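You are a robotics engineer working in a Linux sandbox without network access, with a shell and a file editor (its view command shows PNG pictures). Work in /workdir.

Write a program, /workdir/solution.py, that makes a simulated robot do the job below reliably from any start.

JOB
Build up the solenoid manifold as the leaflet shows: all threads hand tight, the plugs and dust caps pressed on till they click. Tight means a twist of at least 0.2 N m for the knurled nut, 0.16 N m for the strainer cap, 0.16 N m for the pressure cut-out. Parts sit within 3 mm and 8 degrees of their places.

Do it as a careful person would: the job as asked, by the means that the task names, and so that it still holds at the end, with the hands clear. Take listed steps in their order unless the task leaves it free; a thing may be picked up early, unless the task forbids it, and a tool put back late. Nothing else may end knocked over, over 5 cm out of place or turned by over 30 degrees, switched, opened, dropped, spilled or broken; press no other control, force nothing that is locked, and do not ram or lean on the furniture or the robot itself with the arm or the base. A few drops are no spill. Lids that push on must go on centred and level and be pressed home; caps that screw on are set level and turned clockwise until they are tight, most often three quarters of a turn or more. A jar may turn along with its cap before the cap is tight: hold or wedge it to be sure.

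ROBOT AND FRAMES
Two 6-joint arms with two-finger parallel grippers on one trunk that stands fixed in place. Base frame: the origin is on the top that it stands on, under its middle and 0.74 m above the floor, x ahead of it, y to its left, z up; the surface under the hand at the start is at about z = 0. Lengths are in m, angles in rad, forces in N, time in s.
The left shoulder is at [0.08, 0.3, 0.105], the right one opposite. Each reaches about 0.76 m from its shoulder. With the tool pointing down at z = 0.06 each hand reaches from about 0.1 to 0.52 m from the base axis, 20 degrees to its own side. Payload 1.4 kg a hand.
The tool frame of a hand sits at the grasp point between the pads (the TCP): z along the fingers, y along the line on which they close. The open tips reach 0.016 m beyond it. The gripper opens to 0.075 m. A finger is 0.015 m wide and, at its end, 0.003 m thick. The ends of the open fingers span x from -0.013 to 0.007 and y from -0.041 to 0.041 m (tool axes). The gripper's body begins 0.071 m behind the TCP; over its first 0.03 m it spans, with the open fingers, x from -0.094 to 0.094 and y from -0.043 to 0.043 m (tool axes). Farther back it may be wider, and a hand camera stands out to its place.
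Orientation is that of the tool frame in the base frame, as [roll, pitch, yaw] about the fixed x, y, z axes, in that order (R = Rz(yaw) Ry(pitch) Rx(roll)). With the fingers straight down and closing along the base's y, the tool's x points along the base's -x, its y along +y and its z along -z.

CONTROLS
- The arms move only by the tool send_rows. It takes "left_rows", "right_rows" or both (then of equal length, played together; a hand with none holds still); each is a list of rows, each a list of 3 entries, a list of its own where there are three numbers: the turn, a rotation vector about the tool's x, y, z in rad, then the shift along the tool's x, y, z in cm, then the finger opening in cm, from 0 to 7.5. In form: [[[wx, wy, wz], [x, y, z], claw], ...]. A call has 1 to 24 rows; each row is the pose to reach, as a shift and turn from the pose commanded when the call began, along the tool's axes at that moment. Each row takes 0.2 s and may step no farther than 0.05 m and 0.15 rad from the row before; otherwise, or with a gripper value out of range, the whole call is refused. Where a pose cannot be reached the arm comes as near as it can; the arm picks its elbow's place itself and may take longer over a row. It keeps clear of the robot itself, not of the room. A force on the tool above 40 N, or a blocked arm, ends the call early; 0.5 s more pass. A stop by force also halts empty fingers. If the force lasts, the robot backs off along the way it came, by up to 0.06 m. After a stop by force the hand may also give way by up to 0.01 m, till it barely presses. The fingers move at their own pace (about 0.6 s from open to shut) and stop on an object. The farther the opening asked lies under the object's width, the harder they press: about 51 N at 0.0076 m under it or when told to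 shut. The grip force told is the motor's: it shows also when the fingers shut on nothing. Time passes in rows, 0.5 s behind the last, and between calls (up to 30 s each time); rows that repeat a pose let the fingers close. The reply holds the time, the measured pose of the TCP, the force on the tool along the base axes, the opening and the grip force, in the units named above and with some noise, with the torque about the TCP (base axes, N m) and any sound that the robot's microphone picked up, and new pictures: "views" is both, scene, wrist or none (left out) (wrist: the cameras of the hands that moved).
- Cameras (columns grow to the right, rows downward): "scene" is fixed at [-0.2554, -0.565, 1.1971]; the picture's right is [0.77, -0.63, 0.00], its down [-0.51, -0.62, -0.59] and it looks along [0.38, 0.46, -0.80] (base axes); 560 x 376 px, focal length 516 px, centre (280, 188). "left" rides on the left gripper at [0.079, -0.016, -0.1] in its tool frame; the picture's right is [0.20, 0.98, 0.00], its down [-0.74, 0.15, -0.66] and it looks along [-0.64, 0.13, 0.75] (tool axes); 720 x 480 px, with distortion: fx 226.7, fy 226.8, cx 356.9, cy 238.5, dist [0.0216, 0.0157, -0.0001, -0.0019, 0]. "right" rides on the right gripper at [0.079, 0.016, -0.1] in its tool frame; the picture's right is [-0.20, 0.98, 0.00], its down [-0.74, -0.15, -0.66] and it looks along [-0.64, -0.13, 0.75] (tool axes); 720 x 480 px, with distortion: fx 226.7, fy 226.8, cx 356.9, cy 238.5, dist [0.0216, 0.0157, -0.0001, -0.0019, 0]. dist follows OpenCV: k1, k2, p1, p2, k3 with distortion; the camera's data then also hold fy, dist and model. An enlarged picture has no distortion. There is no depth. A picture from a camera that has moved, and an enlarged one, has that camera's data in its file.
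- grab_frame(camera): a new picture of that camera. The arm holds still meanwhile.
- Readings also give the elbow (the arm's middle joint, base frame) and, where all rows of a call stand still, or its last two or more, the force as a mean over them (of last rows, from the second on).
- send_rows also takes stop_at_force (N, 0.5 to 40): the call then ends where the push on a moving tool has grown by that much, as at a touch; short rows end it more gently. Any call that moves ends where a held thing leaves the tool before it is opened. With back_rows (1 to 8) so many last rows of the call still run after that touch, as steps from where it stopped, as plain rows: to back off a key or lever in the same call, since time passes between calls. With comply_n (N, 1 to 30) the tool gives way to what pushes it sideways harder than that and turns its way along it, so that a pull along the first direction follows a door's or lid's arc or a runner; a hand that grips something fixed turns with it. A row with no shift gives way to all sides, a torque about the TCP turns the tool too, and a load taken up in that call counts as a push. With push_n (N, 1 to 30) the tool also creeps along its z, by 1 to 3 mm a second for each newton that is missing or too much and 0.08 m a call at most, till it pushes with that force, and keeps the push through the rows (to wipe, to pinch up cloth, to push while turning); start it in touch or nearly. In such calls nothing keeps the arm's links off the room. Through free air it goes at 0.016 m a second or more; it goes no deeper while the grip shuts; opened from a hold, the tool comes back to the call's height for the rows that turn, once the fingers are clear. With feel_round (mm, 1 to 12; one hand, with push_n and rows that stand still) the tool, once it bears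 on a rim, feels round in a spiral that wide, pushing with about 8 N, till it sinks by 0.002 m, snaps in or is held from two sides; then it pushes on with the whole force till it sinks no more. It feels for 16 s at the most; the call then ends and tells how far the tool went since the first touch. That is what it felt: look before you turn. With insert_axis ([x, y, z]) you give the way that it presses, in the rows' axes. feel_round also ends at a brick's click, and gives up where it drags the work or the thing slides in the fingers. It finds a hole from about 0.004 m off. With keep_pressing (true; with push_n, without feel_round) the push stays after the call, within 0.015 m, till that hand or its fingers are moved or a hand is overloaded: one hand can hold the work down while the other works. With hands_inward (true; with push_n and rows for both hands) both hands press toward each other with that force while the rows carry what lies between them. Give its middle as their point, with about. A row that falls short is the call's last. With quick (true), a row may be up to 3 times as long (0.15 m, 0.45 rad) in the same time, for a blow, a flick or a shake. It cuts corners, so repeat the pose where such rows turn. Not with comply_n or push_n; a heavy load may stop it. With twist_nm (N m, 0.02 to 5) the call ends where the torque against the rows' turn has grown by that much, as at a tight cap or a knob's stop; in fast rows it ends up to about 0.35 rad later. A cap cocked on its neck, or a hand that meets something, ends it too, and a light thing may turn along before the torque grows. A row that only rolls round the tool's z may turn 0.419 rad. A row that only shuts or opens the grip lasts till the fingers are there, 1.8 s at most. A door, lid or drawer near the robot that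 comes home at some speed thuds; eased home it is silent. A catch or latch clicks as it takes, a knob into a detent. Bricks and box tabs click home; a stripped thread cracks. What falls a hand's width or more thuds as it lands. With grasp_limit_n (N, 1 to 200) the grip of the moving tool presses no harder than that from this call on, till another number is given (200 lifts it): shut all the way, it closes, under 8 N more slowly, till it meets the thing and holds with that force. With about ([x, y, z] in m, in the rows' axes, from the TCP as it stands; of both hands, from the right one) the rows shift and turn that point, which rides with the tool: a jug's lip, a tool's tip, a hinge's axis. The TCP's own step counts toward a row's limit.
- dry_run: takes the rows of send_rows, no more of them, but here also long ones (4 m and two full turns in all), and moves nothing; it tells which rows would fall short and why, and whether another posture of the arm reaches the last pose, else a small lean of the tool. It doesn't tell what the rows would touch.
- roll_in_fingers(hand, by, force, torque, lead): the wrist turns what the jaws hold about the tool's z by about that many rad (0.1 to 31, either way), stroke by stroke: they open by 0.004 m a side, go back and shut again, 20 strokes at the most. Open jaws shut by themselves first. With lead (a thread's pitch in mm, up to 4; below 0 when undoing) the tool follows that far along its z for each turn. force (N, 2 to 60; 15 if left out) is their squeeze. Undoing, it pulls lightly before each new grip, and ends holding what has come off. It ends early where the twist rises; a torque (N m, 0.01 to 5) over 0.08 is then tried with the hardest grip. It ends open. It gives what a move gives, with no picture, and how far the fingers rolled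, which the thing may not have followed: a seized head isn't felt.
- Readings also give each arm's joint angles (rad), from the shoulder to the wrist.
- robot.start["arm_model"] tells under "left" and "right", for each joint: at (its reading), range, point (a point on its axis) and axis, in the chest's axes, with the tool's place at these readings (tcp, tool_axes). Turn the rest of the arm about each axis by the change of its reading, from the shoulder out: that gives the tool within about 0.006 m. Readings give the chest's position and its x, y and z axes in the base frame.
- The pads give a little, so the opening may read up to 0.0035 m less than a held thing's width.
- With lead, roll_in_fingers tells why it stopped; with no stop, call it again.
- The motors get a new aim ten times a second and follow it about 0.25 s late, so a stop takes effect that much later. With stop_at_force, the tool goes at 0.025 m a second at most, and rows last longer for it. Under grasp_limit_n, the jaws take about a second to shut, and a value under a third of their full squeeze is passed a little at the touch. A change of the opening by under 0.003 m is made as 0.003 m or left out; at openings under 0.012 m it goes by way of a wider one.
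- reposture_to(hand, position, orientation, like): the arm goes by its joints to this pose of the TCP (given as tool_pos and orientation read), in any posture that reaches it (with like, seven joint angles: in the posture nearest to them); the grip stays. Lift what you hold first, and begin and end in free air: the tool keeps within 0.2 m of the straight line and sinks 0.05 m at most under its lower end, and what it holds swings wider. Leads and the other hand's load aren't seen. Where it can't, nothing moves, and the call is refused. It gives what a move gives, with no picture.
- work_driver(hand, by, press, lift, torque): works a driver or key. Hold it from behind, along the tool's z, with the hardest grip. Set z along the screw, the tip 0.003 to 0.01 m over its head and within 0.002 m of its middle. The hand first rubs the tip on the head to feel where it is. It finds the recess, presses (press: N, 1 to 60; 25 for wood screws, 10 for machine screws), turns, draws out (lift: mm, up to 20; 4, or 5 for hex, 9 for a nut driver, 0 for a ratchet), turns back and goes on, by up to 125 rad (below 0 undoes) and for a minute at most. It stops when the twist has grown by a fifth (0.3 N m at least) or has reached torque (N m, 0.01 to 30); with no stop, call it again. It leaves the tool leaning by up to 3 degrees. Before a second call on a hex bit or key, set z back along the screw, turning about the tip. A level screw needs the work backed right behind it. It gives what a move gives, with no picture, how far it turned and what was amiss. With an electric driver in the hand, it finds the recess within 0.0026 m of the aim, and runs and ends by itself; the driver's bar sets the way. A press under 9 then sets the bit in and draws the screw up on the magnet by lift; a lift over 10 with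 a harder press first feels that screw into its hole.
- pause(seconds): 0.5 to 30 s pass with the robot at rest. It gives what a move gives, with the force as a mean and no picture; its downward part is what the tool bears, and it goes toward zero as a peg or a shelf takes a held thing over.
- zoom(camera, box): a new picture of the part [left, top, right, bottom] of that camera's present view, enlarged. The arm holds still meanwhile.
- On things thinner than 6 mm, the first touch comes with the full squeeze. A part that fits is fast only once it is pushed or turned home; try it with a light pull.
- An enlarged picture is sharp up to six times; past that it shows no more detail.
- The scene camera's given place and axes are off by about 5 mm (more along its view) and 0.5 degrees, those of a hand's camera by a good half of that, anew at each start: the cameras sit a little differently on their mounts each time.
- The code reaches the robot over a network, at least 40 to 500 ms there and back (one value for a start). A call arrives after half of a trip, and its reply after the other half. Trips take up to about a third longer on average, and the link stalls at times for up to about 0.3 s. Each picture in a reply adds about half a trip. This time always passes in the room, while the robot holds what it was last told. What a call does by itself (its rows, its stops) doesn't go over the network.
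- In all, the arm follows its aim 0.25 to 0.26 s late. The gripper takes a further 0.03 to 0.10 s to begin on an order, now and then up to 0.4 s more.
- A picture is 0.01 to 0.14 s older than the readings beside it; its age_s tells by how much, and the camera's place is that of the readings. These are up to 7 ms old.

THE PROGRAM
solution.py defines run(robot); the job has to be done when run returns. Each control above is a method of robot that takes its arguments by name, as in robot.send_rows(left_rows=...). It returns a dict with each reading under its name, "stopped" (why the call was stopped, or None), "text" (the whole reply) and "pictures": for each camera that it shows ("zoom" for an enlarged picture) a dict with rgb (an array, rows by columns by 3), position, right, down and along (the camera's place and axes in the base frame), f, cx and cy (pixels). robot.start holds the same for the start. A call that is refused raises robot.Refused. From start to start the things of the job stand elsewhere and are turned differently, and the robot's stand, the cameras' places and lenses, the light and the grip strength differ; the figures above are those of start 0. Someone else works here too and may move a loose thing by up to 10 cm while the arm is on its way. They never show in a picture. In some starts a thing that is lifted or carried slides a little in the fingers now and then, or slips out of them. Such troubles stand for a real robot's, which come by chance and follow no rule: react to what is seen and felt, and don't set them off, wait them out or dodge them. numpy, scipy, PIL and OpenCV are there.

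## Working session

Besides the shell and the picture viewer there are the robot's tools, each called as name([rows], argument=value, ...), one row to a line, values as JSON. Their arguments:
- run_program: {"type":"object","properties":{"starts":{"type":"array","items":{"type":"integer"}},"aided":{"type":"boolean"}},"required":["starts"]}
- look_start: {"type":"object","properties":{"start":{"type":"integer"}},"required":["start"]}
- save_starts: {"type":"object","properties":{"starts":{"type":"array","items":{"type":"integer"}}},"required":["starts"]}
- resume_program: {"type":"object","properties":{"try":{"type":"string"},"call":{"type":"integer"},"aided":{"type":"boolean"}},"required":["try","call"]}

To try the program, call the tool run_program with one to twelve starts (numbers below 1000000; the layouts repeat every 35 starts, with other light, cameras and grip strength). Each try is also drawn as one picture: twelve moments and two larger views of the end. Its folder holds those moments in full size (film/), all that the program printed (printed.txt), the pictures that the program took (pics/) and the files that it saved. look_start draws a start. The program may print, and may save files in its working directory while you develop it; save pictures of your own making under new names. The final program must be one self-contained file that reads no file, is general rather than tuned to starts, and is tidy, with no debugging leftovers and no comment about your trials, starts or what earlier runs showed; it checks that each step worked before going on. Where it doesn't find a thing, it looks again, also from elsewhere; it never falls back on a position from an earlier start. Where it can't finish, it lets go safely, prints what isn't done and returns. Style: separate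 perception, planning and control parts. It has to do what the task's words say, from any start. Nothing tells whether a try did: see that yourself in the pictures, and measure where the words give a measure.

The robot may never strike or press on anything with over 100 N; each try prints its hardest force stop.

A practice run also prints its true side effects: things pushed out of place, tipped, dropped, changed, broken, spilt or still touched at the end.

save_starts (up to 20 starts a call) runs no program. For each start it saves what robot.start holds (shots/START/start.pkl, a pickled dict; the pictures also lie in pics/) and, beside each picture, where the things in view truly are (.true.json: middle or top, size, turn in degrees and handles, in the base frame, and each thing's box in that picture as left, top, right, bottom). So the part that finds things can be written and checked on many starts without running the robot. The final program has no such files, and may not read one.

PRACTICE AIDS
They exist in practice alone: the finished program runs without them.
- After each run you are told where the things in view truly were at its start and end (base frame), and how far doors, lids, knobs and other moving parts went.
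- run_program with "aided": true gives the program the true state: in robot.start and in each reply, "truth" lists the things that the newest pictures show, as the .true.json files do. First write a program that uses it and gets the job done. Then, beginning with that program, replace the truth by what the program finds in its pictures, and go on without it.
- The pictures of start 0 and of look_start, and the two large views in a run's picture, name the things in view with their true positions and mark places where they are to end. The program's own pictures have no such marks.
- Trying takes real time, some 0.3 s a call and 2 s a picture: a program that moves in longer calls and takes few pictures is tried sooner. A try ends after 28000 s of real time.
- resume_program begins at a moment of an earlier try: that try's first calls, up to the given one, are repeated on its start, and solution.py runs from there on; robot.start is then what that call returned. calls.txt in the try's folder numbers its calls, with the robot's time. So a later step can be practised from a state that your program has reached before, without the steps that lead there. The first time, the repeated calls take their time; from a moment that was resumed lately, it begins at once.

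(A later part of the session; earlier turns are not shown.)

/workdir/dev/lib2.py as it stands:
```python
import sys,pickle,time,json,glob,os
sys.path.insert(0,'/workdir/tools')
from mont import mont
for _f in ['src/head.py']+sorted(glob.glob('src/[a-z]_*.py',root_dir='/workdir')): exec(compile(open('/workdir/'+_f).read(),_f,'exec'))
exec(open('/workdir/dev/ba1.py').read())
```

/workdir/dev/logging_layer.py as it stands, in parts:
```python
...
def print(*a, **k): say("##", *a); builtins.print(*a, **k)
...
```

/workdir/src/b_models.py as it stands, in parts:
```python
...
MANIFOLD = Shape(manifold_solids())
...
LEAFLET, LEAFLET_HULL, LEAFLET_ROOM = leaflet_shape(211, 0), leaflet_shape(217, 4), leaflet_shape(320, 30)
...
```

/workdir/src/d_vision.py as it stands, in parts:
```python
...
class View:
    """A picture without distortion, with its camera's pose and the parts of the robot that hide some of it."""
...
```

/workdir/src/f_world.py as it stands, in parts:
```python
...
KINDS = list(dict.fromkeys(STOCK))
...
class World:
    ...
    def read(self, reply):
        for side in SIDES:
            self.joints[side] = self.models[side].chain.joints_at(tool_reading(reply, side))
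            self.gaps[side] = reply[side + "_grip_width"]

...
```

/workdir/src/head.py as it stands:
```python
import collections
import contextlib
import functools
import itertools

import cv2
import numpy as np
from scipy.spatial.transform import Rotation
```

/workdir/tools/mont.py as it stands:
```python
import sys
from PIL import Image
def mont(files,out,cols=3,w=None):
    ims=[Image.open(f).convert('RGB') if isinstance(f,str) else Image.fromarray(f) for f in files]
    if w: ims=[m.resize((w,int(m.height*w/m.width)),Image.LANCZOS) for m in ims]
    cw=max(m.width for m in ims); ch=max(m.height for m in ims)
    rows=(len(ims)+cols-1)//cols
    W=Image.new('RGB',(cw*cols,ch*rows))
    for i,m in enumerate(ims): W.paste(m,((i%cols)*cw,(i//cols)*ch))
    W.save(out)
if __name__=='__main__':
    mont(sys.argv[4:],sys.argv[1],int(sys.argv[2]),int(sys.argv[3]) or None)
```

View /workdir/runs/012_start0/film.png

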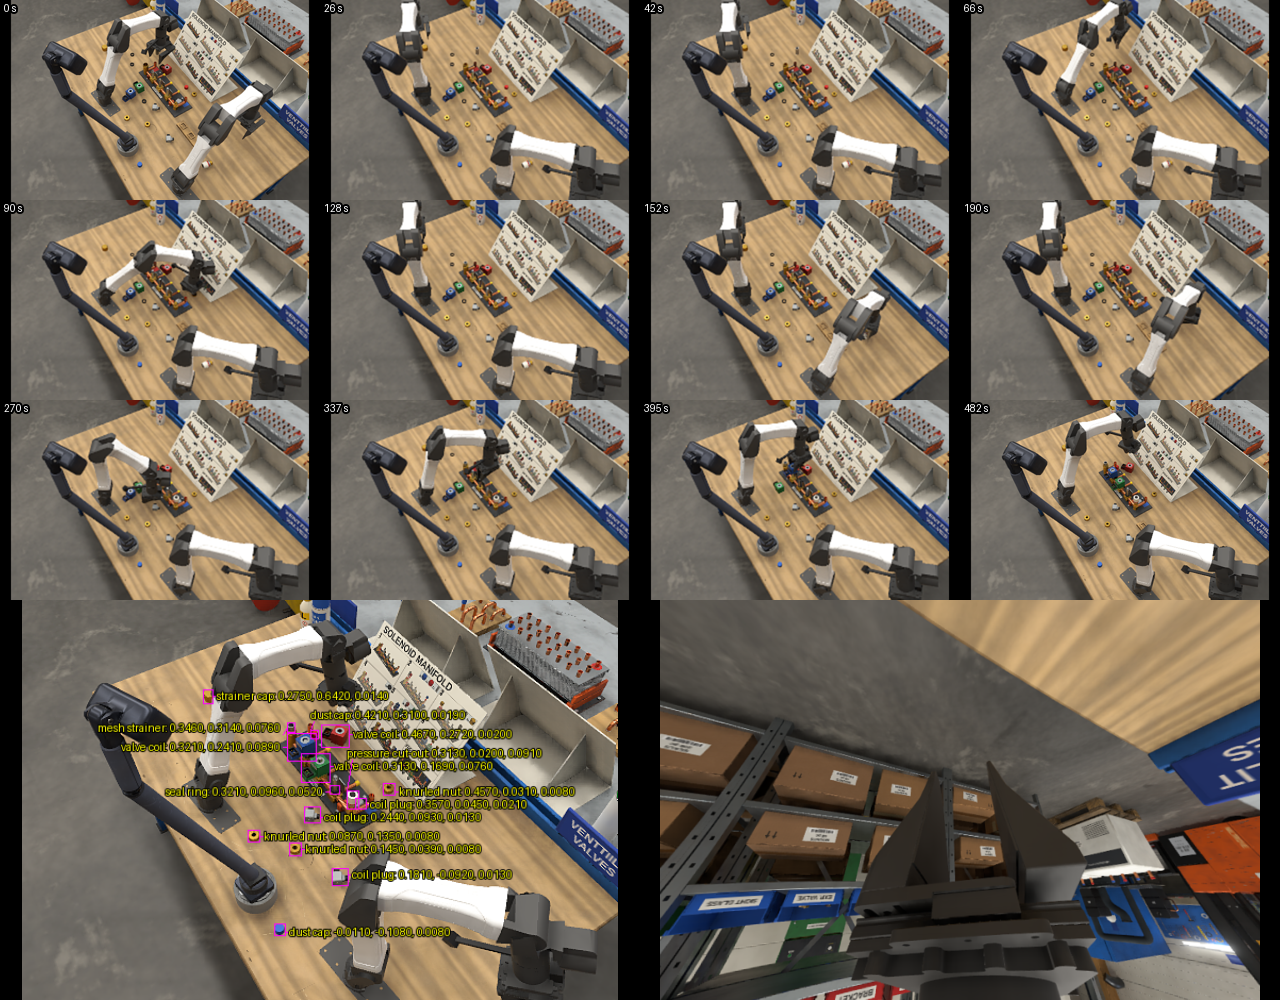

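```bash
cd /workdir; sed -E 's/(left|right) joints allow a turn about the tool.s z of: \[[^]]*\]//; s/insert_axis[^}]*//' runs/012_start0/log.txt > /tmp/l12.txt; grep -n "^\[75 " /tmp/l12.txt; awk '/^\[132 /{p=1} p' /tmp/l12.txt | grep -v -E "^\[[0-9]+\] zoom|arrive" | awk '{ if ($1=="miss") next; if ($0 ~ /send [lr] [0-9]+  gap/ && $0 !~ /stopped/) next; print}' | cut -c1-420
```

```text
201:[75 116s] send l 10 {'push_n': 25, 'feel_round': 3, '} gap 21.1 g 9.6 F [5.1, 1.6, 11.8] T [-0.02, -0.06, 0.02]   / the left tool went since the first touch: [0.0097, 0.0022, -0.0487]
[135 206s] send r 6 {'push_n': 5} gap 26.6 g 24.5 F [4.0, 2.2, 5.8] T [-0.12, 0.13, 0.02]  
    height over seat -0.4 -0.5 6.8 -0.2 -0.3 -0.2
[136 241s] roll r 0 {'hand': 'right', 'by': 15, 'force': 15, 'torque': 0.3, 'lead': 1.5} gap 28.2 g 8.7 F [-0.6, -0.1, 0.7] T [-0.12, 0.05, 0.02] the arm has no room for the strokes fingers rolled: 1.798 / strokes: 5 / stopped: the arm has no room for the strokes
    height over seat 3.8 -4.5 0.3 8.1 11.5 -125.5
    fit right manifold q0.67 n967 s0.3 | -0.5 -0.2 -0.2 0.0 0.1 0.0
    fit right pressure cut-out q0.47 n649 s1.2 | 0.1 -0.8 6.8 0.3 -0.5 -0.0
## seated pressure cut-out [148.5   0.3  69.4]
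  plan seal ring cpu 0.4 l(0.219 0.167) t0 o9 c1.3 | l(0.336 0.237) t0 o4 c2.1
== inspect seal ring [219.  166.6   0. ]
    cand [219. 167.] seal ring up [0. 0. 1.] g309 q0.89 sh1.00
    fit left seal ring q0.59 n272 s13.4 | -3.3 0.0 5.1 -0.5 -0.4 0.6
  plan seal ring cpu 0.4 l(0.218 0.166) t0 o9 c0.6 | l(0.335 0.238) t0 o4 c2.1
== pick seal ring [217.7 166.4   0.2]
[153 270s] send l 2 {'grasp_limit_n': 5} gap 18.6 g 8.5 F [0.0, 0.3, 0.3] T [-0.02, 0.0, -0.01]  
  plan seal ring cpu 1.1 l(0.228 0.171) t0 o9 c0.7 | l(0.228 0.171) t0 o9 c0.5 | l(0.335 0.238) t0 o4 c2.1
== set_down seal ring [219.2 169.1  46.7]
    fit left seal ring q0.34 n162 s2.7 | -0.7 0.6 -0.0 -1.4 -1.4 -0.2
    fit left seal ring q0.43 n163 s1.3 | 0.6 -1.0 -2.7 -4.8 -4.6 0.3
## held part not confirmed
  plan seal ring cpu 0.4 l(0.228 0.171) t0 o9 c0.7 | l(0.335 0.238) t0 o4 c2.1
== inspect seal ring [228. 171.   0.]
    cand [228. 171.] seal ring up [0. 0. 1.] g317 q0.91 sh1.00
    fit left seal ring q0.62 n266 s8.0 | -2.3 0.4 4.2 -0.5 -0.5 -0.5
  plan seal ring cpu 0.4 l(0.227 0.171) t0 o9 c0.6 | l(0.335 0.238) t0 o4 c2.1
== pick seal ring [227.3 170.5   0.2]
[171 294s] send l 2 {'grasp_limit_n': 5} gap 18.9 g 8.3 F [0.3, 0.0, 0.1] T [-0.07, 0.01, 0.03]  
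  plan seal ring cpu 0.1 l(0.337 0.238) t0 o4 c3.0
== fit_on seal ring [227.9 175.   46.4]
    fit left manifold q0.71 n1452 s1.8 | 0.6 0.4 -0.5 -0.0 0.0 0.2
    fit left seal ring q0.31 n108 s1.2 | 0.6 -0.1 -0.3 -0.4 -2.3 0.1
    fit left seal ring q0.38 n113 s0.7 | 0.8 -0.2 0.1 -0.8 -6.0 0.0
## held part not confirmed
[181 307s] send l 3 {'stop_at_force': 8} gap 18.9 g 8.8 F [-1.6, 0.1, -0.3] T [0.04, 0.01, 0.04] stopped in row 3 (left hand): the force on the tool changed by as much as was asked; the commanded pose now lies on the row's line, as far along as the tool got  / stopped in row 3 (left hand): the force on the tool changed by as much as was asked; the commanded pose now lies on the row's line, as far along as the tool go
    height over seat 1.2 0.5 58.4 0.0 -0.7 0.2
[182 309s] send l 13 {'stop_at_force': 8} gap 19.0 g 6.1 F [-2.5, 1.3, -1.4] T [-0.03, -0.01, -0.01] stopped in row 4 (left hand): the force on the tool changed by as much as was asked; the commanded pose now lies on the row's line, as far along as the tool got  / stopped in row 4 (left hand): the force on the tool changed by as much as was asked; the commanded pose now lies on the row's line, as far along as the too
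    height over seat -0.4 -0.2 58.8 -0.1 -0.6 -0.1
    fit left manifold q0.69 n1506 s1.0 | -0.3 -0.3 0.0 -0.0 0.0 -0.1
    fit left seal ring q0.08 n123 s9.5 | 0.8 0.7 23.0 -0.4 0.4 -0.7
## seated seal ring [-72.   0.  49.]
  plan seal ring cpu 0.4 l(0.325 0.429) t0 o9 c1.3 | l(0.327 0.166) t0 o4 c2.1
== inspect seal ring [325.3 429.    0. ]
    cand [325. 429.] seal ring up [0. 0. 1.] g315 q0.87 sh1.00
    fit left seal ring q0.67 n269 s10.9 | -2.4 -1.8 5.0 0.5 -0.4 -1.3
  plan seal ring cpu 0.3 l(0.325 0.428) t0 o9 c0.6 | l(0.327 0.166) t0 o4 c2.1
== pick seal ring [324.8 428.4   0.2]
[195 324s] send l 2 {'grasp_limit_n': 5} gap 21.0 g 4.3 F [-0.8, -0.2, 0.0] T [0.02, 0.0, -0.05]  
  plan seal ring cpu 0.1 l(0.328 0.166) t0 o4 c2.5
== fit_on seal ring [322.8 426.4  44.9]
    fit left manifold q0.67 n1456 s2.3 | -0.7 -0.9 -0.4 -0.1 0.1 -0.1
    fit left seal ring q0.61 n101 s2.1 | 0.0 -0.0 -0.3 -0.4 -2.8 0.0
[205 337s] send l 4 {'stop_at_force': 8} gap 21.9 g 9.1 F [1.7, 0.0, 1.6] T [0.03, 0.02, 0.04]  
    height over seat -0.9 -0.8 49.0 -0.2 0.0 0.2
[206 339s] send l 10 {'stop_at_force': 8} gap 22.7 g 8.4 F [-4.1, 1.8, -1.1] T [0.04, 0.07, 0.01] stopped in row 6 (left hand): the force on the tool changed by as much as was asked; the commanded pose now lies on the row's line, as far along as the tool got  / stopped in row 6 (left hand): the force on the tool changed by as much as was asked; the commanded pose now lies on the row's line, as far along as the tool g
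    height over seat -1.0 0.8 37.2 0.1 -0.2 -0.2
    fit left manifold q0.69 n1487 s0.8 | 0.0 0.4 -0.4 0.0 0.0 0.1
    fit left seal ring q0.75 n205 s6.9 | -3.2 0.1 6.9 -0.5 -0.1 0.3
## seated seal ring [ 0.1 -2.  53.6]
  plan seal ring cpu 0.3 l(0.374 0.496) t0 o9 c1.4 | l(0.319 0.095) t0 o4 c2.1
== inspect seal ring [373.7 495.7   0. ]
    cand [374. 496.] seal ring up [0. 0. 1.] g314 q0.90 sh1.00
    fit left seal ring q0.64 n270 s10.0 | -1.5 -1.3 5.1 0.4 -0.6 -0.2
  plan seal ring cpu 0.3 l(0.373 0.495) t0 o9 c0.7 | l(0.319 0.095) t0 o4 c2.2
== pick seal ring [373.4 495.3   0.2]
[222 357s] send l 2 {'grasp_limit_n': 5} gap 20.2 g 4.9 F [0.1, -1.0, 0.1] T [-0.01, -0.05, 0.01]  
  plan seal ring cpu 0.1 l(0.319 0.095) t0 o4 c3.0
== fit_on seal ring [371.2 493.   44. ]
    fit left manifold q0.70 n1378 s2.0 | 0.1 -1.1 -0.6 -0.2 0.1 -0.1
    fit left seal ring q0.77 n106 s5.8 | 0.2 -0.0 -0.8 -0.3 -4.8 0.0
[232 370s] send l 4 {'stop_at_force': 8} gap 20.2 g 4.6 F [-1.2, 0.5, -0.9] T [0.0, -0.03, -0.02] stopped in row 4 (left hand): the force on the tool changed by as much as was asked; the commanded pose now lies on the row's line, as far along as the tool got  / stopped in row 4 (left hand): the force on the tool changed by as much as was asked; the commanded pose now lies on the row's line, as far along as the tool g
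    height over seat -1.0 0.4 58.3 0.3 0.1 0.0
[233 372s] send l 12 {'stop_at_force': 8} gap 21.8 g 12.7 F [4.5, -2.8, 1.8] T [-0.01, 0.03, -0.01] stopped in row 3 (left hand): the force on the tool changed by as much as was asked; the commanded pose now lies on the row's line, as far along as the tool got  / stopped in row 3 (left hand): the force on the tool changed by as much as was asked; the commanded pose now lies on the row's line, as far along as the tool
    height over seat -0.3 0.9 56.8 0.1 0.1 0.0
    fit left manifold q0.69 n1422 s1.1 | -0.4 0.4 -0.1 0.0 0.1 0.0
    fit left seal ring q0.77 n229 s8.5 | -3.4 0.4 7.5 -0.5 -0.2 1.0
## seated seal ring [71.8 -2.2 54.1]
  plan blue coil cpu 0.0 l(0.187 0.245) t0 o9 c1.0 | l(0.335 0.238) t0 o4 c0.8
== inspect blue coil [187.4 244.6  -0. ]
    cand [171. 243.] blue coil up [0. 0. 1.] g1884 q0.76 sh1.00
    fit left blue coil q0.73 n1377 s1.7 | 0.8 -0.3 -0.9 -0.4 -0.5 0.8
  plan blue coil cpu 0.0 l(0.188 0.245) t0 o9 c0.4 | l(0.335 0.238) t0 o4 c0.8
== pick blue coil [187.5 244.5  -0. ]
[244 383s] send l 2 {'grasp_limit_n': 30} gap 37.8 g 30.0 F [1.5, -0.9, 0.8] T [-0.09, 0.0, 0.02]  
  plan blue coil cpu 0.0 l(0.335 0.238) t0 o4 c0.8
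== fit_on blue coil [185.4 244.6  43.4]
    fit left manifold q0.70 n1209 s1.0 | -0.1 0.5 -0.2 0.0 0.1 0.1
    fit left blue coil q0.64 n1152 s0.8 | 0.1 -0.0 -0.9 -0.0 -0.2 0.2
[254 395s] send l 4 {'stop_at_force': 8} gap 37.8 g 30.3 F [2.8, -0.1, 0.4] T [0.01, 0.0, 0.02]  
    height over seat -0.2 -1.0 44.3 -0.0 -0.1 -0.2
[255 396s] send l 10 {'stop_at_force': 8} gap 37.8 g 30.2 F [-0.1, 1.0, -1.1] T [0.04, 0.02, 0.0] stopped in row 6 (left hand): the force on the tool changed by as much as was asked; the commanded pose now lies on the row's line, as far along as the tool got  / stopped in row 6 (left hand): the force on the tool changed by as much as was asked; the commanded pose now lies on the row's line, as far along as the tool g
    height over seat 1.1 0.4 36.3 -0.1 -0.5 -0.1
    fit left manifold q0.64 n1292 s2.7 | -0.5 -0.8 0.3 -0.1 0.0 -0.1
    fit left blue coil q0.28 n1128 s12.1 | 3.1 0.1 17.3 0.9 -0.6 -0.2
## seated blue coil [-72.   0.  56.]
  plan green coil cpu 1.9 l(0.244 0.245) t-15 o9 c1.3 | l(0.204 0.197) t-14 o9 c0.6 | l(0.207 0.197) t0 o9 c0.3 | l(0.327 0.166) t0 o4 c0.8
== inspect green coil [246.9 245.2  -0. ]
    cand [248. 262.] green coil up [0. 0. 1.] g2428 q0.83 sh1.00
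    fit left green coil q0.79 n1025 s2.1 | -0.2 -0.3 -1.4 -0.2 -0.3 -0.4
  plan green coil cpu 1.7 l(0.244 0.245) t-15 o9 c0.7 | l(0.213 0.197) t-14 o9 c0.6 | l(0.215 0.199) t0 o9 c0.3 | l(0.327 0.166) t0 o4 c0.9
== pick green coil [246.7 245.   -0. ]
[271 418s] send l 2 {'grasp_limit_n': 30} gap 37.8 g 29.2 F [-0.3, 0.7, 0.3] T [-0.02, -0.05, -0.01]  
  plan green coil cpu 1.6 l(0.211 0.196) t-14 o9 c0.3 | l(0.215 0.199) t0 o9 c0.3 | l(0.327 0.166) t0 o4 c0.9
== set_down green coil [245.4 247.3  43.2]
    fit left green coil q0.82 n922 s0.5 | 0.5 0.5 -0.2 0.0 -0.4 0.1
  plan green coil cpu 0.0 l(0.215 0.199) t0 o9 c0.9 | l(0.327 0.166) t0 o4 c0.9
== inspect green coil [215.3 198.7   0. ]
    cand [207. 213.] green coil up [0. 0. 1.] g2448 q0.88 sh1.00
    fit left green coil q0.77 n1375 s0.7 | 1.1 -0.0 -1.0 -0.4 -0.1 -0.1
  plan green coil cpu 0.0 l(0.216 0.199) t0 o9 c0.4 | l(0.327 0.166) t0 o4 c0.9
== pick green coil [215.9 199.   -0. ]
[287 442s] send l 2 {'grasp_limit_n': 30} gap 37.8 g 28.9 F [-0.2, -0.6, 0.1] T [0.03, -0.02, 0.03]  
  plan green coil cpu 0.0 l(0.329 0.166) t0 o4 c0.8
== fit_on green coil [217.3 199.   42.2]
    fit left manifold q0.66 n950 s1.6 | 0.5 0.7 -0.2 0.1 -0.0 0.2
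    fit left green coil q0.73 n1158 s2.5 | -0.2 -0.2 0.0 -0.1 -0.5 0.8
[297 454s] send l 4 {'stop_at_force': 8} gap 37.8 g 29.6 F [4.3, -1.3, -0.7] T [-0.01, 0.04, -0.07] stopped in row 4 (left hand): the force on the tool changed by as much as was asked; the commanded pose now lies on the row's line, as far along as the tool got  / stopped in row 4 (left hand): the force on the tool changed by as much as was asked; the commanded pose now lies on the row's line, as far along as the tool
    height over seat -1.0 -1.4 48.9 0.0 0.0 -0.1
[298 457s] send l 10 {'stop_at_force': 8} gap 37.8 g 29.4 F [1.6, -1.6, -0.7] T [-0.01, 0.0, 0.06]  
    height over seat 0.2 1.0 1.6 -0.2 -0.3 0.0
    fit left manifold q0.64 n1052 s1.5 | -0.1 -0.6 -0.3 -0.1 0.0 -0.1
    fit left green coil q0.78 n1226 s0.1 | 0.1 -0.1 -0.1 -0.2 -0.5 0.2
## seated green coil [ 0.   0.1 55.9]
  plan red coil cpu 0.0 l(0.450 0.254) t0 o3 c1.9 | l(0.319 0.095) t0 o4 c0.9
== inspect red coil [449.8 254.5  -0. ]
    cand [449. 271.] red coil up [0. 0. 1.] g1812 q0.76 sh1.00
    fit left red coil q0.73 n1231 s7.6 | 0.9 -1.3 -0.8 -0.4 -0.0 3.3
  plan red coil cpu 0.0 l(0.450 0.255) t-6 o3 c1.3 | l(0.318 0.095) t-7 o4 c0.9
== pick red coil [450.2 254.1   0. ]
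    fit left red coil q0.74 n1207 s2.9 | 0.4 -0.9 -0.9 -0.2 -0.0 1.2
[316 477s] send l 2 {'grasp_limit_n': 30} gap 37.8 g 29.3 F [-2.6, 1.2, 0.6] T [-0.02, -0.01, -0.01]  
  plan red coil cpu 0.0 l(0.319 0.095) t-7 o4 c0.9
== fit_on red coil [447.3 254.3  37.1]
[318 482s] send l 17  gap 0.0 g 29.6 F [-0.2, 0.2, 0.1] T [0.01, 0.02, 0.02] stopped in row 4 (left hand): the held thing left the tool; the commanded pose is now the measured one  / stopped in row 4 (left hand): the held thing left the tool; the commanded pose is now the measured one
##  ~~~~~~~~~^^^^^^^^^^^^^^^^^^^^^^^^^^^^^^^^^^^^^^^^^^^^^^^^^^^^^^^^^^^^^^^^^
  File "solution.py", line 1537, in send
    raise Trouble(reply["stopped"] or "the arm fell short")
<run_path>.Trouble: stopped in row 4 (left hand): the held thing left the tool; the commanded pose is now the measured one

Traceback (most recent call last):
  File "solution.py", line 1833, in run
    try: job.do(step)
         ~~~~~~^^^^^^
  File "solution.py", line 1751, in do
    self.fit_on(part, holds[0], step)
    ~~~~~~~~~~~^^^^^^^^^^^^^^^^^^^^^^
  File "solution.py", line 1795, in g
    t = time.process_time(); r = f(self, *a, **k)
                                 ~^^^^^^^^^^^^^^^
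  File "solution.py", line 1726, in fit_on
    arm = self.carry(part, hold)
  File "solution.py", line 1706, in carry
    arm.travel(arm.joints_for(shifted(hold.tool, hold.station.lift * Z))[0])
    ~~~~~~~~~~^^^^^^^^^^^^^^^^^^^^^^^^^^^^^^^^^^^^^^^^^^^^^^^^^^^^^^^^^^^^^^
  File "solution.py", line 1795, in g
    t = time.process_time(); r = f(self, *a, **k)
                                 ~^^^^^^^^^^^^^^^
  File "solution.py", line 1564, in travel
    self.send(self.rows_along(postures, np.clip(1.5 * room[1:], 0.012, 0.07)))
    ~~~~~~~~~^^^^^^^^^^^^^^^^^^^^^^^^^^^^^^^^^^^^^^^^^^^^^^^^^^^^^^^^^^^^^^^^^
  File "solution.py", line 1537, in send
    raise Trouble(reply["stopped"] or "the arm fell short")
<run_path>.Trouble: stopped in row 4 (left hand): the held thing left the tool; the commanded pose is now the measured one

cpu total 56.807100526
thing manifold bench [327.  166.2  -0. ] [ -0.   -0.  -96.4]
thing mesh strainer manifold [343.  313.8  76.2] [  0.1  -0.9 -96.4]
thing red dust cap manifold [405.  306.4  60. ] [ -0.   -0.  -96.4]
thing blue dust cap bench [ -13.6 -109.6    8. ] [ 0.  -0.   2.3]
thing pressure cut-out manifold [310.6  18.5  92.4] [  0.6   0.  -96.4]
thing seal ring manifold [316.7  95.1  57.8] [ -0.1  -0.6 -95.5]
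thing seal ring manifold [325.  166.3  57.4] [ -0.2  -0.4 -96.1]
thing seal ring manifold [335.  237.7  52.7] [ -0.   -0.  -96.4]
thing blue coil manifold [318.6 239.6  76. ] [ -0.   -0.  -96.4]
thing green coil manifold [310.5 168.   75.8] [  0.3  -0.4 -96.3]
thing red coil left [449.4 291.  140.6] [  12.9    2.6 -170.8]
thing knurled nut bench [455.6  30.1   8. ] [ 0.  -0.   1.4]
thing knurled nut bench [ 84.5 134.1   8. ] [ 0.  -0.  -3.6]
thing knurled nut bench [143.1  38.2   8. ] [ 0.  -0.   0.6]
thing coil plug bench [240.8  91.   12.5] [ 34.9 -85.   34.9]
thing coil plug bench [354.2  43.3  20.5] [ 70.  -68.8  70. ]
thing coil plug bench [178.5 -93.9  12.5] [ 41.2 -83.   41.2]
```

```bash
cd /workdir; ls runs/012_start0/pics | head -30; ls runs/012_start0/pics | wc -l
```

```text
000_left.json
000_left.png
000_right.json
000_right.png
000_scene.json
000_scene.png
004_zoom.json
004_zoom.png
005_zoom.json
005_zoom.png
007_zoom.json
007_zoom.png
010_zoom.json
010_zoom.png
014_zoom.json
014_zoom.png
018_zoom.json
018_zoom.png
021_zoom.json
021_zoom.png
024_zoom.json
024_zoom.png
027_zoom.json
027_zoom.png
028_zoom.json
028_zoom.png
029_zoom.json
029_zoom.png
030_zoom.json
030_zoom.png
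180
```

```bash
cd /workdir; cat > dev/rl.py <<'E'
exec(open('/workdir/dev/lib2.py').read())
from PIL import Image
class Run:
    def __init__(s,d):
        s.d=d=glob.glob('/workdir/runs/'+d+'*')[0] if not os.path.isdir(d) else d
        s.rec=pickle.load(open(d+'/rec.pkl','rb')); s.calls=s.rec['calls']; s.fits=s.rec['fits']
        z=sorted(glob.glob(d+'/pics/*_zoom.png'),key=lambda f:int(os.path.basename(f).split('_')[0])); n=[i+1 for i,c in enumerate(s.calls) if c[0]=='zoom']
        s.files=dict(zip(n,z)); assert len(n)==len(z),(len(n),len(z))
    def rgb(s,n): return np.array(Image.open(s.files[n]).convert('RGB'))
    def pic(s,n): return dict(s.calls[n-1][3]['zoom'],rgb=s.rgb(n))
    def view(s,f):
        v=View(s.pic(f['call'])); v.camera=f['camera']; v.wood=f['wood']; return v
    def sheet(s,ns,out,cols=3,w=480):
        ims=[]
        for n in ns:
            im=s.rgb(n).copy(); cv2.putText(im,str(n),(5,30),0,1,(0,255,255),2); ims.append(im)
        mont(ims,out,cols,w)
SHAPES={k.name:k.shape for k in KINDS}; SHAPES.update(manifold=MANIFOLD,leaflet=LEAFLET)
E
python3 - <<'E'
exec(open('/workdir/dev/rl.py').read())
R=Run('012'); print(sorted(R.files))
R.sheet([48,51,55,69,74,76],'/tmp/a.png',3,600)
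E
```

```text
[3, 4, 6, 8, 11, 14, 16, 18, 20, 21, 22, 23, 24, 25, 26, 27, 28, 30, 32, 42, 43, 48, 51, 54, 55, 57, 59, 68, 69, 74, 76, 79, 80, 83, 92, 101, 103, 110, 117, 119, 128, 129, 134, 137, 140, 141, 144, 156, 163, 174, 175, 180, 183, 186, 187, 189, 198, 199, 204, 207, 210, 211, 213, 225, 226, 231, 234, 237, 238, 240, 247, 248, 253, 256, 259, 260, 262, 274, 281, 290, 291, 296, 299, 302, 303, 305, 307]
```

View /tmp/a.png

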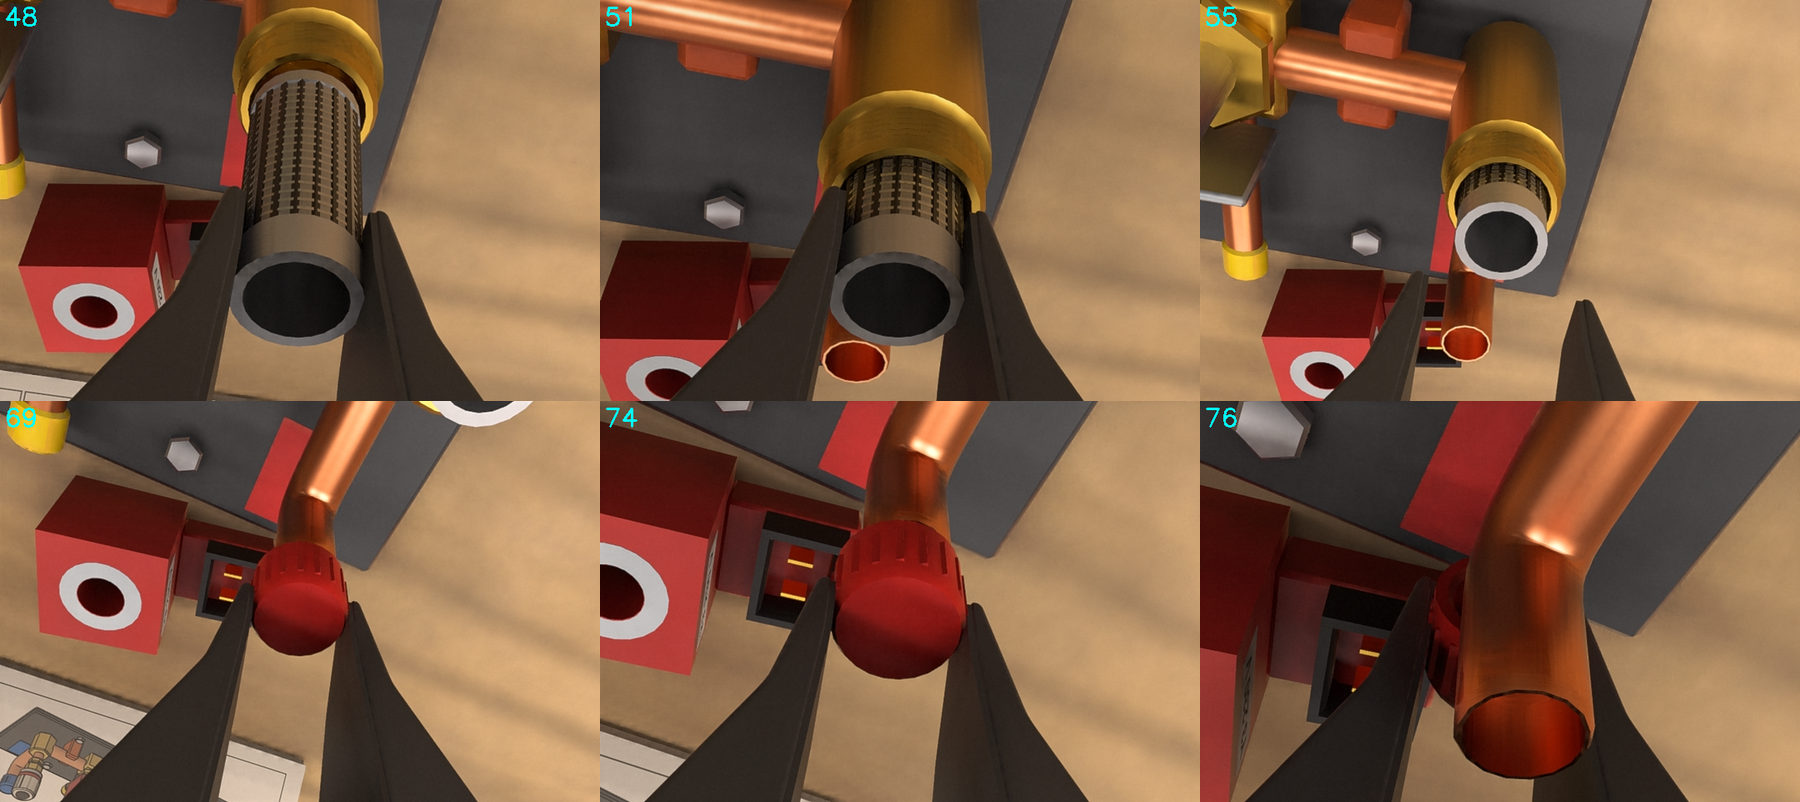

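```bash
cd /workdir; python3 - <<'E'
exec(open('/workdir/dev/rl.py').read())
R=Run('012')
R.sheet([134,137,141,180,183,187,204,207,211,253,256,260],'/tmp/a.png',3,560)
for n in (136,316,317,318): print(n,R.calls[n-1][2]['text'][-900:],'\n')
E
```

```text
136 clock: 241.0
left_tool_pos: [0.2058, 0.5302, 0.195]
left_orientation: [3.1, 0.297, -2.145]
left_contact_force: [0.8, 1.7, -0.1]
left_torque: [0.02, -0.07, 0.04]
left_grip_width: 0.0291
left_finger_force: 0.1
left_joint angles: [-0.981, -0.07, 0.0, 1.602, 1.312, 1.616, 0.014]
left_elbow: [0.0609, 0.3011, 0.3679]
right_tool_pos: [0.3139, 0.0172, 0.109]
right_orientation: [3.061, -0.096, 1.873]
right_contact_force: [-0.6, -0.1, 0.7]
right_torque: [-0.12, 0.05, 0.02]
right_grip_width: 0.0282
right_finger_force: 8.7
right_joint angles: [0.78, 0.323, 0.0, 1.534, 1.169, 1.524, 2.056]
right_elbow: [0.1341, -0.2269, 0.3551]
chest position: [0.0001, 0.0001, 0.1051]
chest axes: [[1.0, 0.0, 0.0], [0.0, 1.0, 0.0], [0.0, 0.0, 1.0]]
fingers rolled: 1.798
strokes: 5
stopped: the arm has no room for the strokes 

316 clock: 477.3
left_tool_pos: [0.457, 0.2514, 0.0315]
left_orientation: [3.128, 0.129, 1.625]
left_contact_force: [-2.6, 1.2, 0.6]
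left_mean force: [-0.87, 0.32, -0.08]
left_torque: [-0.02, -0.01, -0.01]
left_grip_width: 0.0378
left_finger_force: 29.3
left_joint angles: [0.178, 0.529, 0.0, 1.511, 1.059, 1.449, -1.335]
left_elbow: [0.211, 0.2729, 0.3331]
right_tool_pos: [0.2009, -0.5267, 0.2056]
right_orientation: [-3.136, 0.342, 2.132]
right_contact_force: [0.1, 0.5, 0.1]
right_mean force: [0.27, 0.04, 0.05]
right_torque: [0.04, -0.01, 0.01]
right_grip_width: 0.0349
right_finger_force: 0.2
right_joint angles: [-1.012, -0.12, 0.0, 1.611, 1.309, 1.574, -0.003]
right_elbow: [0.0541, -0.2901, 0.3669]
left joints allow a turn about the tool's z of: [0.698, -3.491]
chest position: [0.0001, 0.0001, 0.1051]
chest axes: [[1.0, 0.0, 0.0], [0.0, 1.0, 0.0], [0.0, 0.0, 1.0]] 

317 clock: 478.8
left_tool_pos: [0.4525, 0.2513, 0.0685]
left_orientation: [-3.128, 0.122, 1.628]
left_contact_force: [-1.0, 0.5, -3.9]
left_torque: [0.01, -0.06, 0.0]
left_grip_width: 0.0374
left_finger_force: 28.2
left_joint angles: [0.18, 0.517, 0.0, 1.381, 1.23, 1.45, -1.333]
left_elbow: [0.2081, 0.273, 0.3352]
right_tool_pos: [0.2009, -0.5268, 0.2056]
right_orientation: [-3.136, 0.342, 2.132]
right_contact_force: [-0.7, 1.0, 0.5]
right_torque: [0.02, 0.0, 0.01]
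right_grip_width: 0.0349
right_finger_force: 0.0
right_joint angles: [-1.012, -0.12, 0.0, 1.611, 1.309, 1.574, -0.003]
right_elbow: [0.0541, -0.2901, 0.3669]
left joints allow a turn about the tool's z of: [0.698, -3.491]
chest position: [0.0001, 0.0001, 0.1051]
chest axes: [[1.0, 0.0, 0.0], [0.0, 1.0, 0.0], [0.0, 0.0, 1.0]] 

318 clock: 482.3
left_tool_pos: [0.4559, 0.2716, 0.1521]
left_orientation: [2.981, 0.101, 1.649]
left_contact_force: [-0.2, 0.2, 0.1]
left_torque: [0.01, 0.02, 0.02]
left_grip_width: 0.0
left_finger_force: 29.6
left_joint angles: [0.154, 0.363, 0.0, 1.285, 1.312, 1.511, -1.325]
left_elbow: [0.1719, 0.282, 0.3519]
right_tool_pos: [0.2009, -0.5268, 0.2056]
right_orientation: [-3.136, 0.342, 2.132]
right_contact_force: [0.7, 1.1, -0.3]
right_torque: [0.01, -0.01, 0.02]
right_grip_width: 0.0349
right_finger_force: 0.0
right_joint angles: [-1.012, -0.12, 0.0, 1.611, 1.309, 1.574, -0.003]
right_elbow: [0.0541, -0.2901, 0.3669]
left joints allow a turn about the tool's z of: [0.698, -3.491]
chest position: [0.0001, 0.0001, 0.1051]
chest axes: [[1.0, 0.0, 0.0], [0.0, 1.0, 0.0], [0.0, 0.0, 1.0]]
stopped in row 4 (left hand): the held thing left the tool; the commanded pose is now the measured one 
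```

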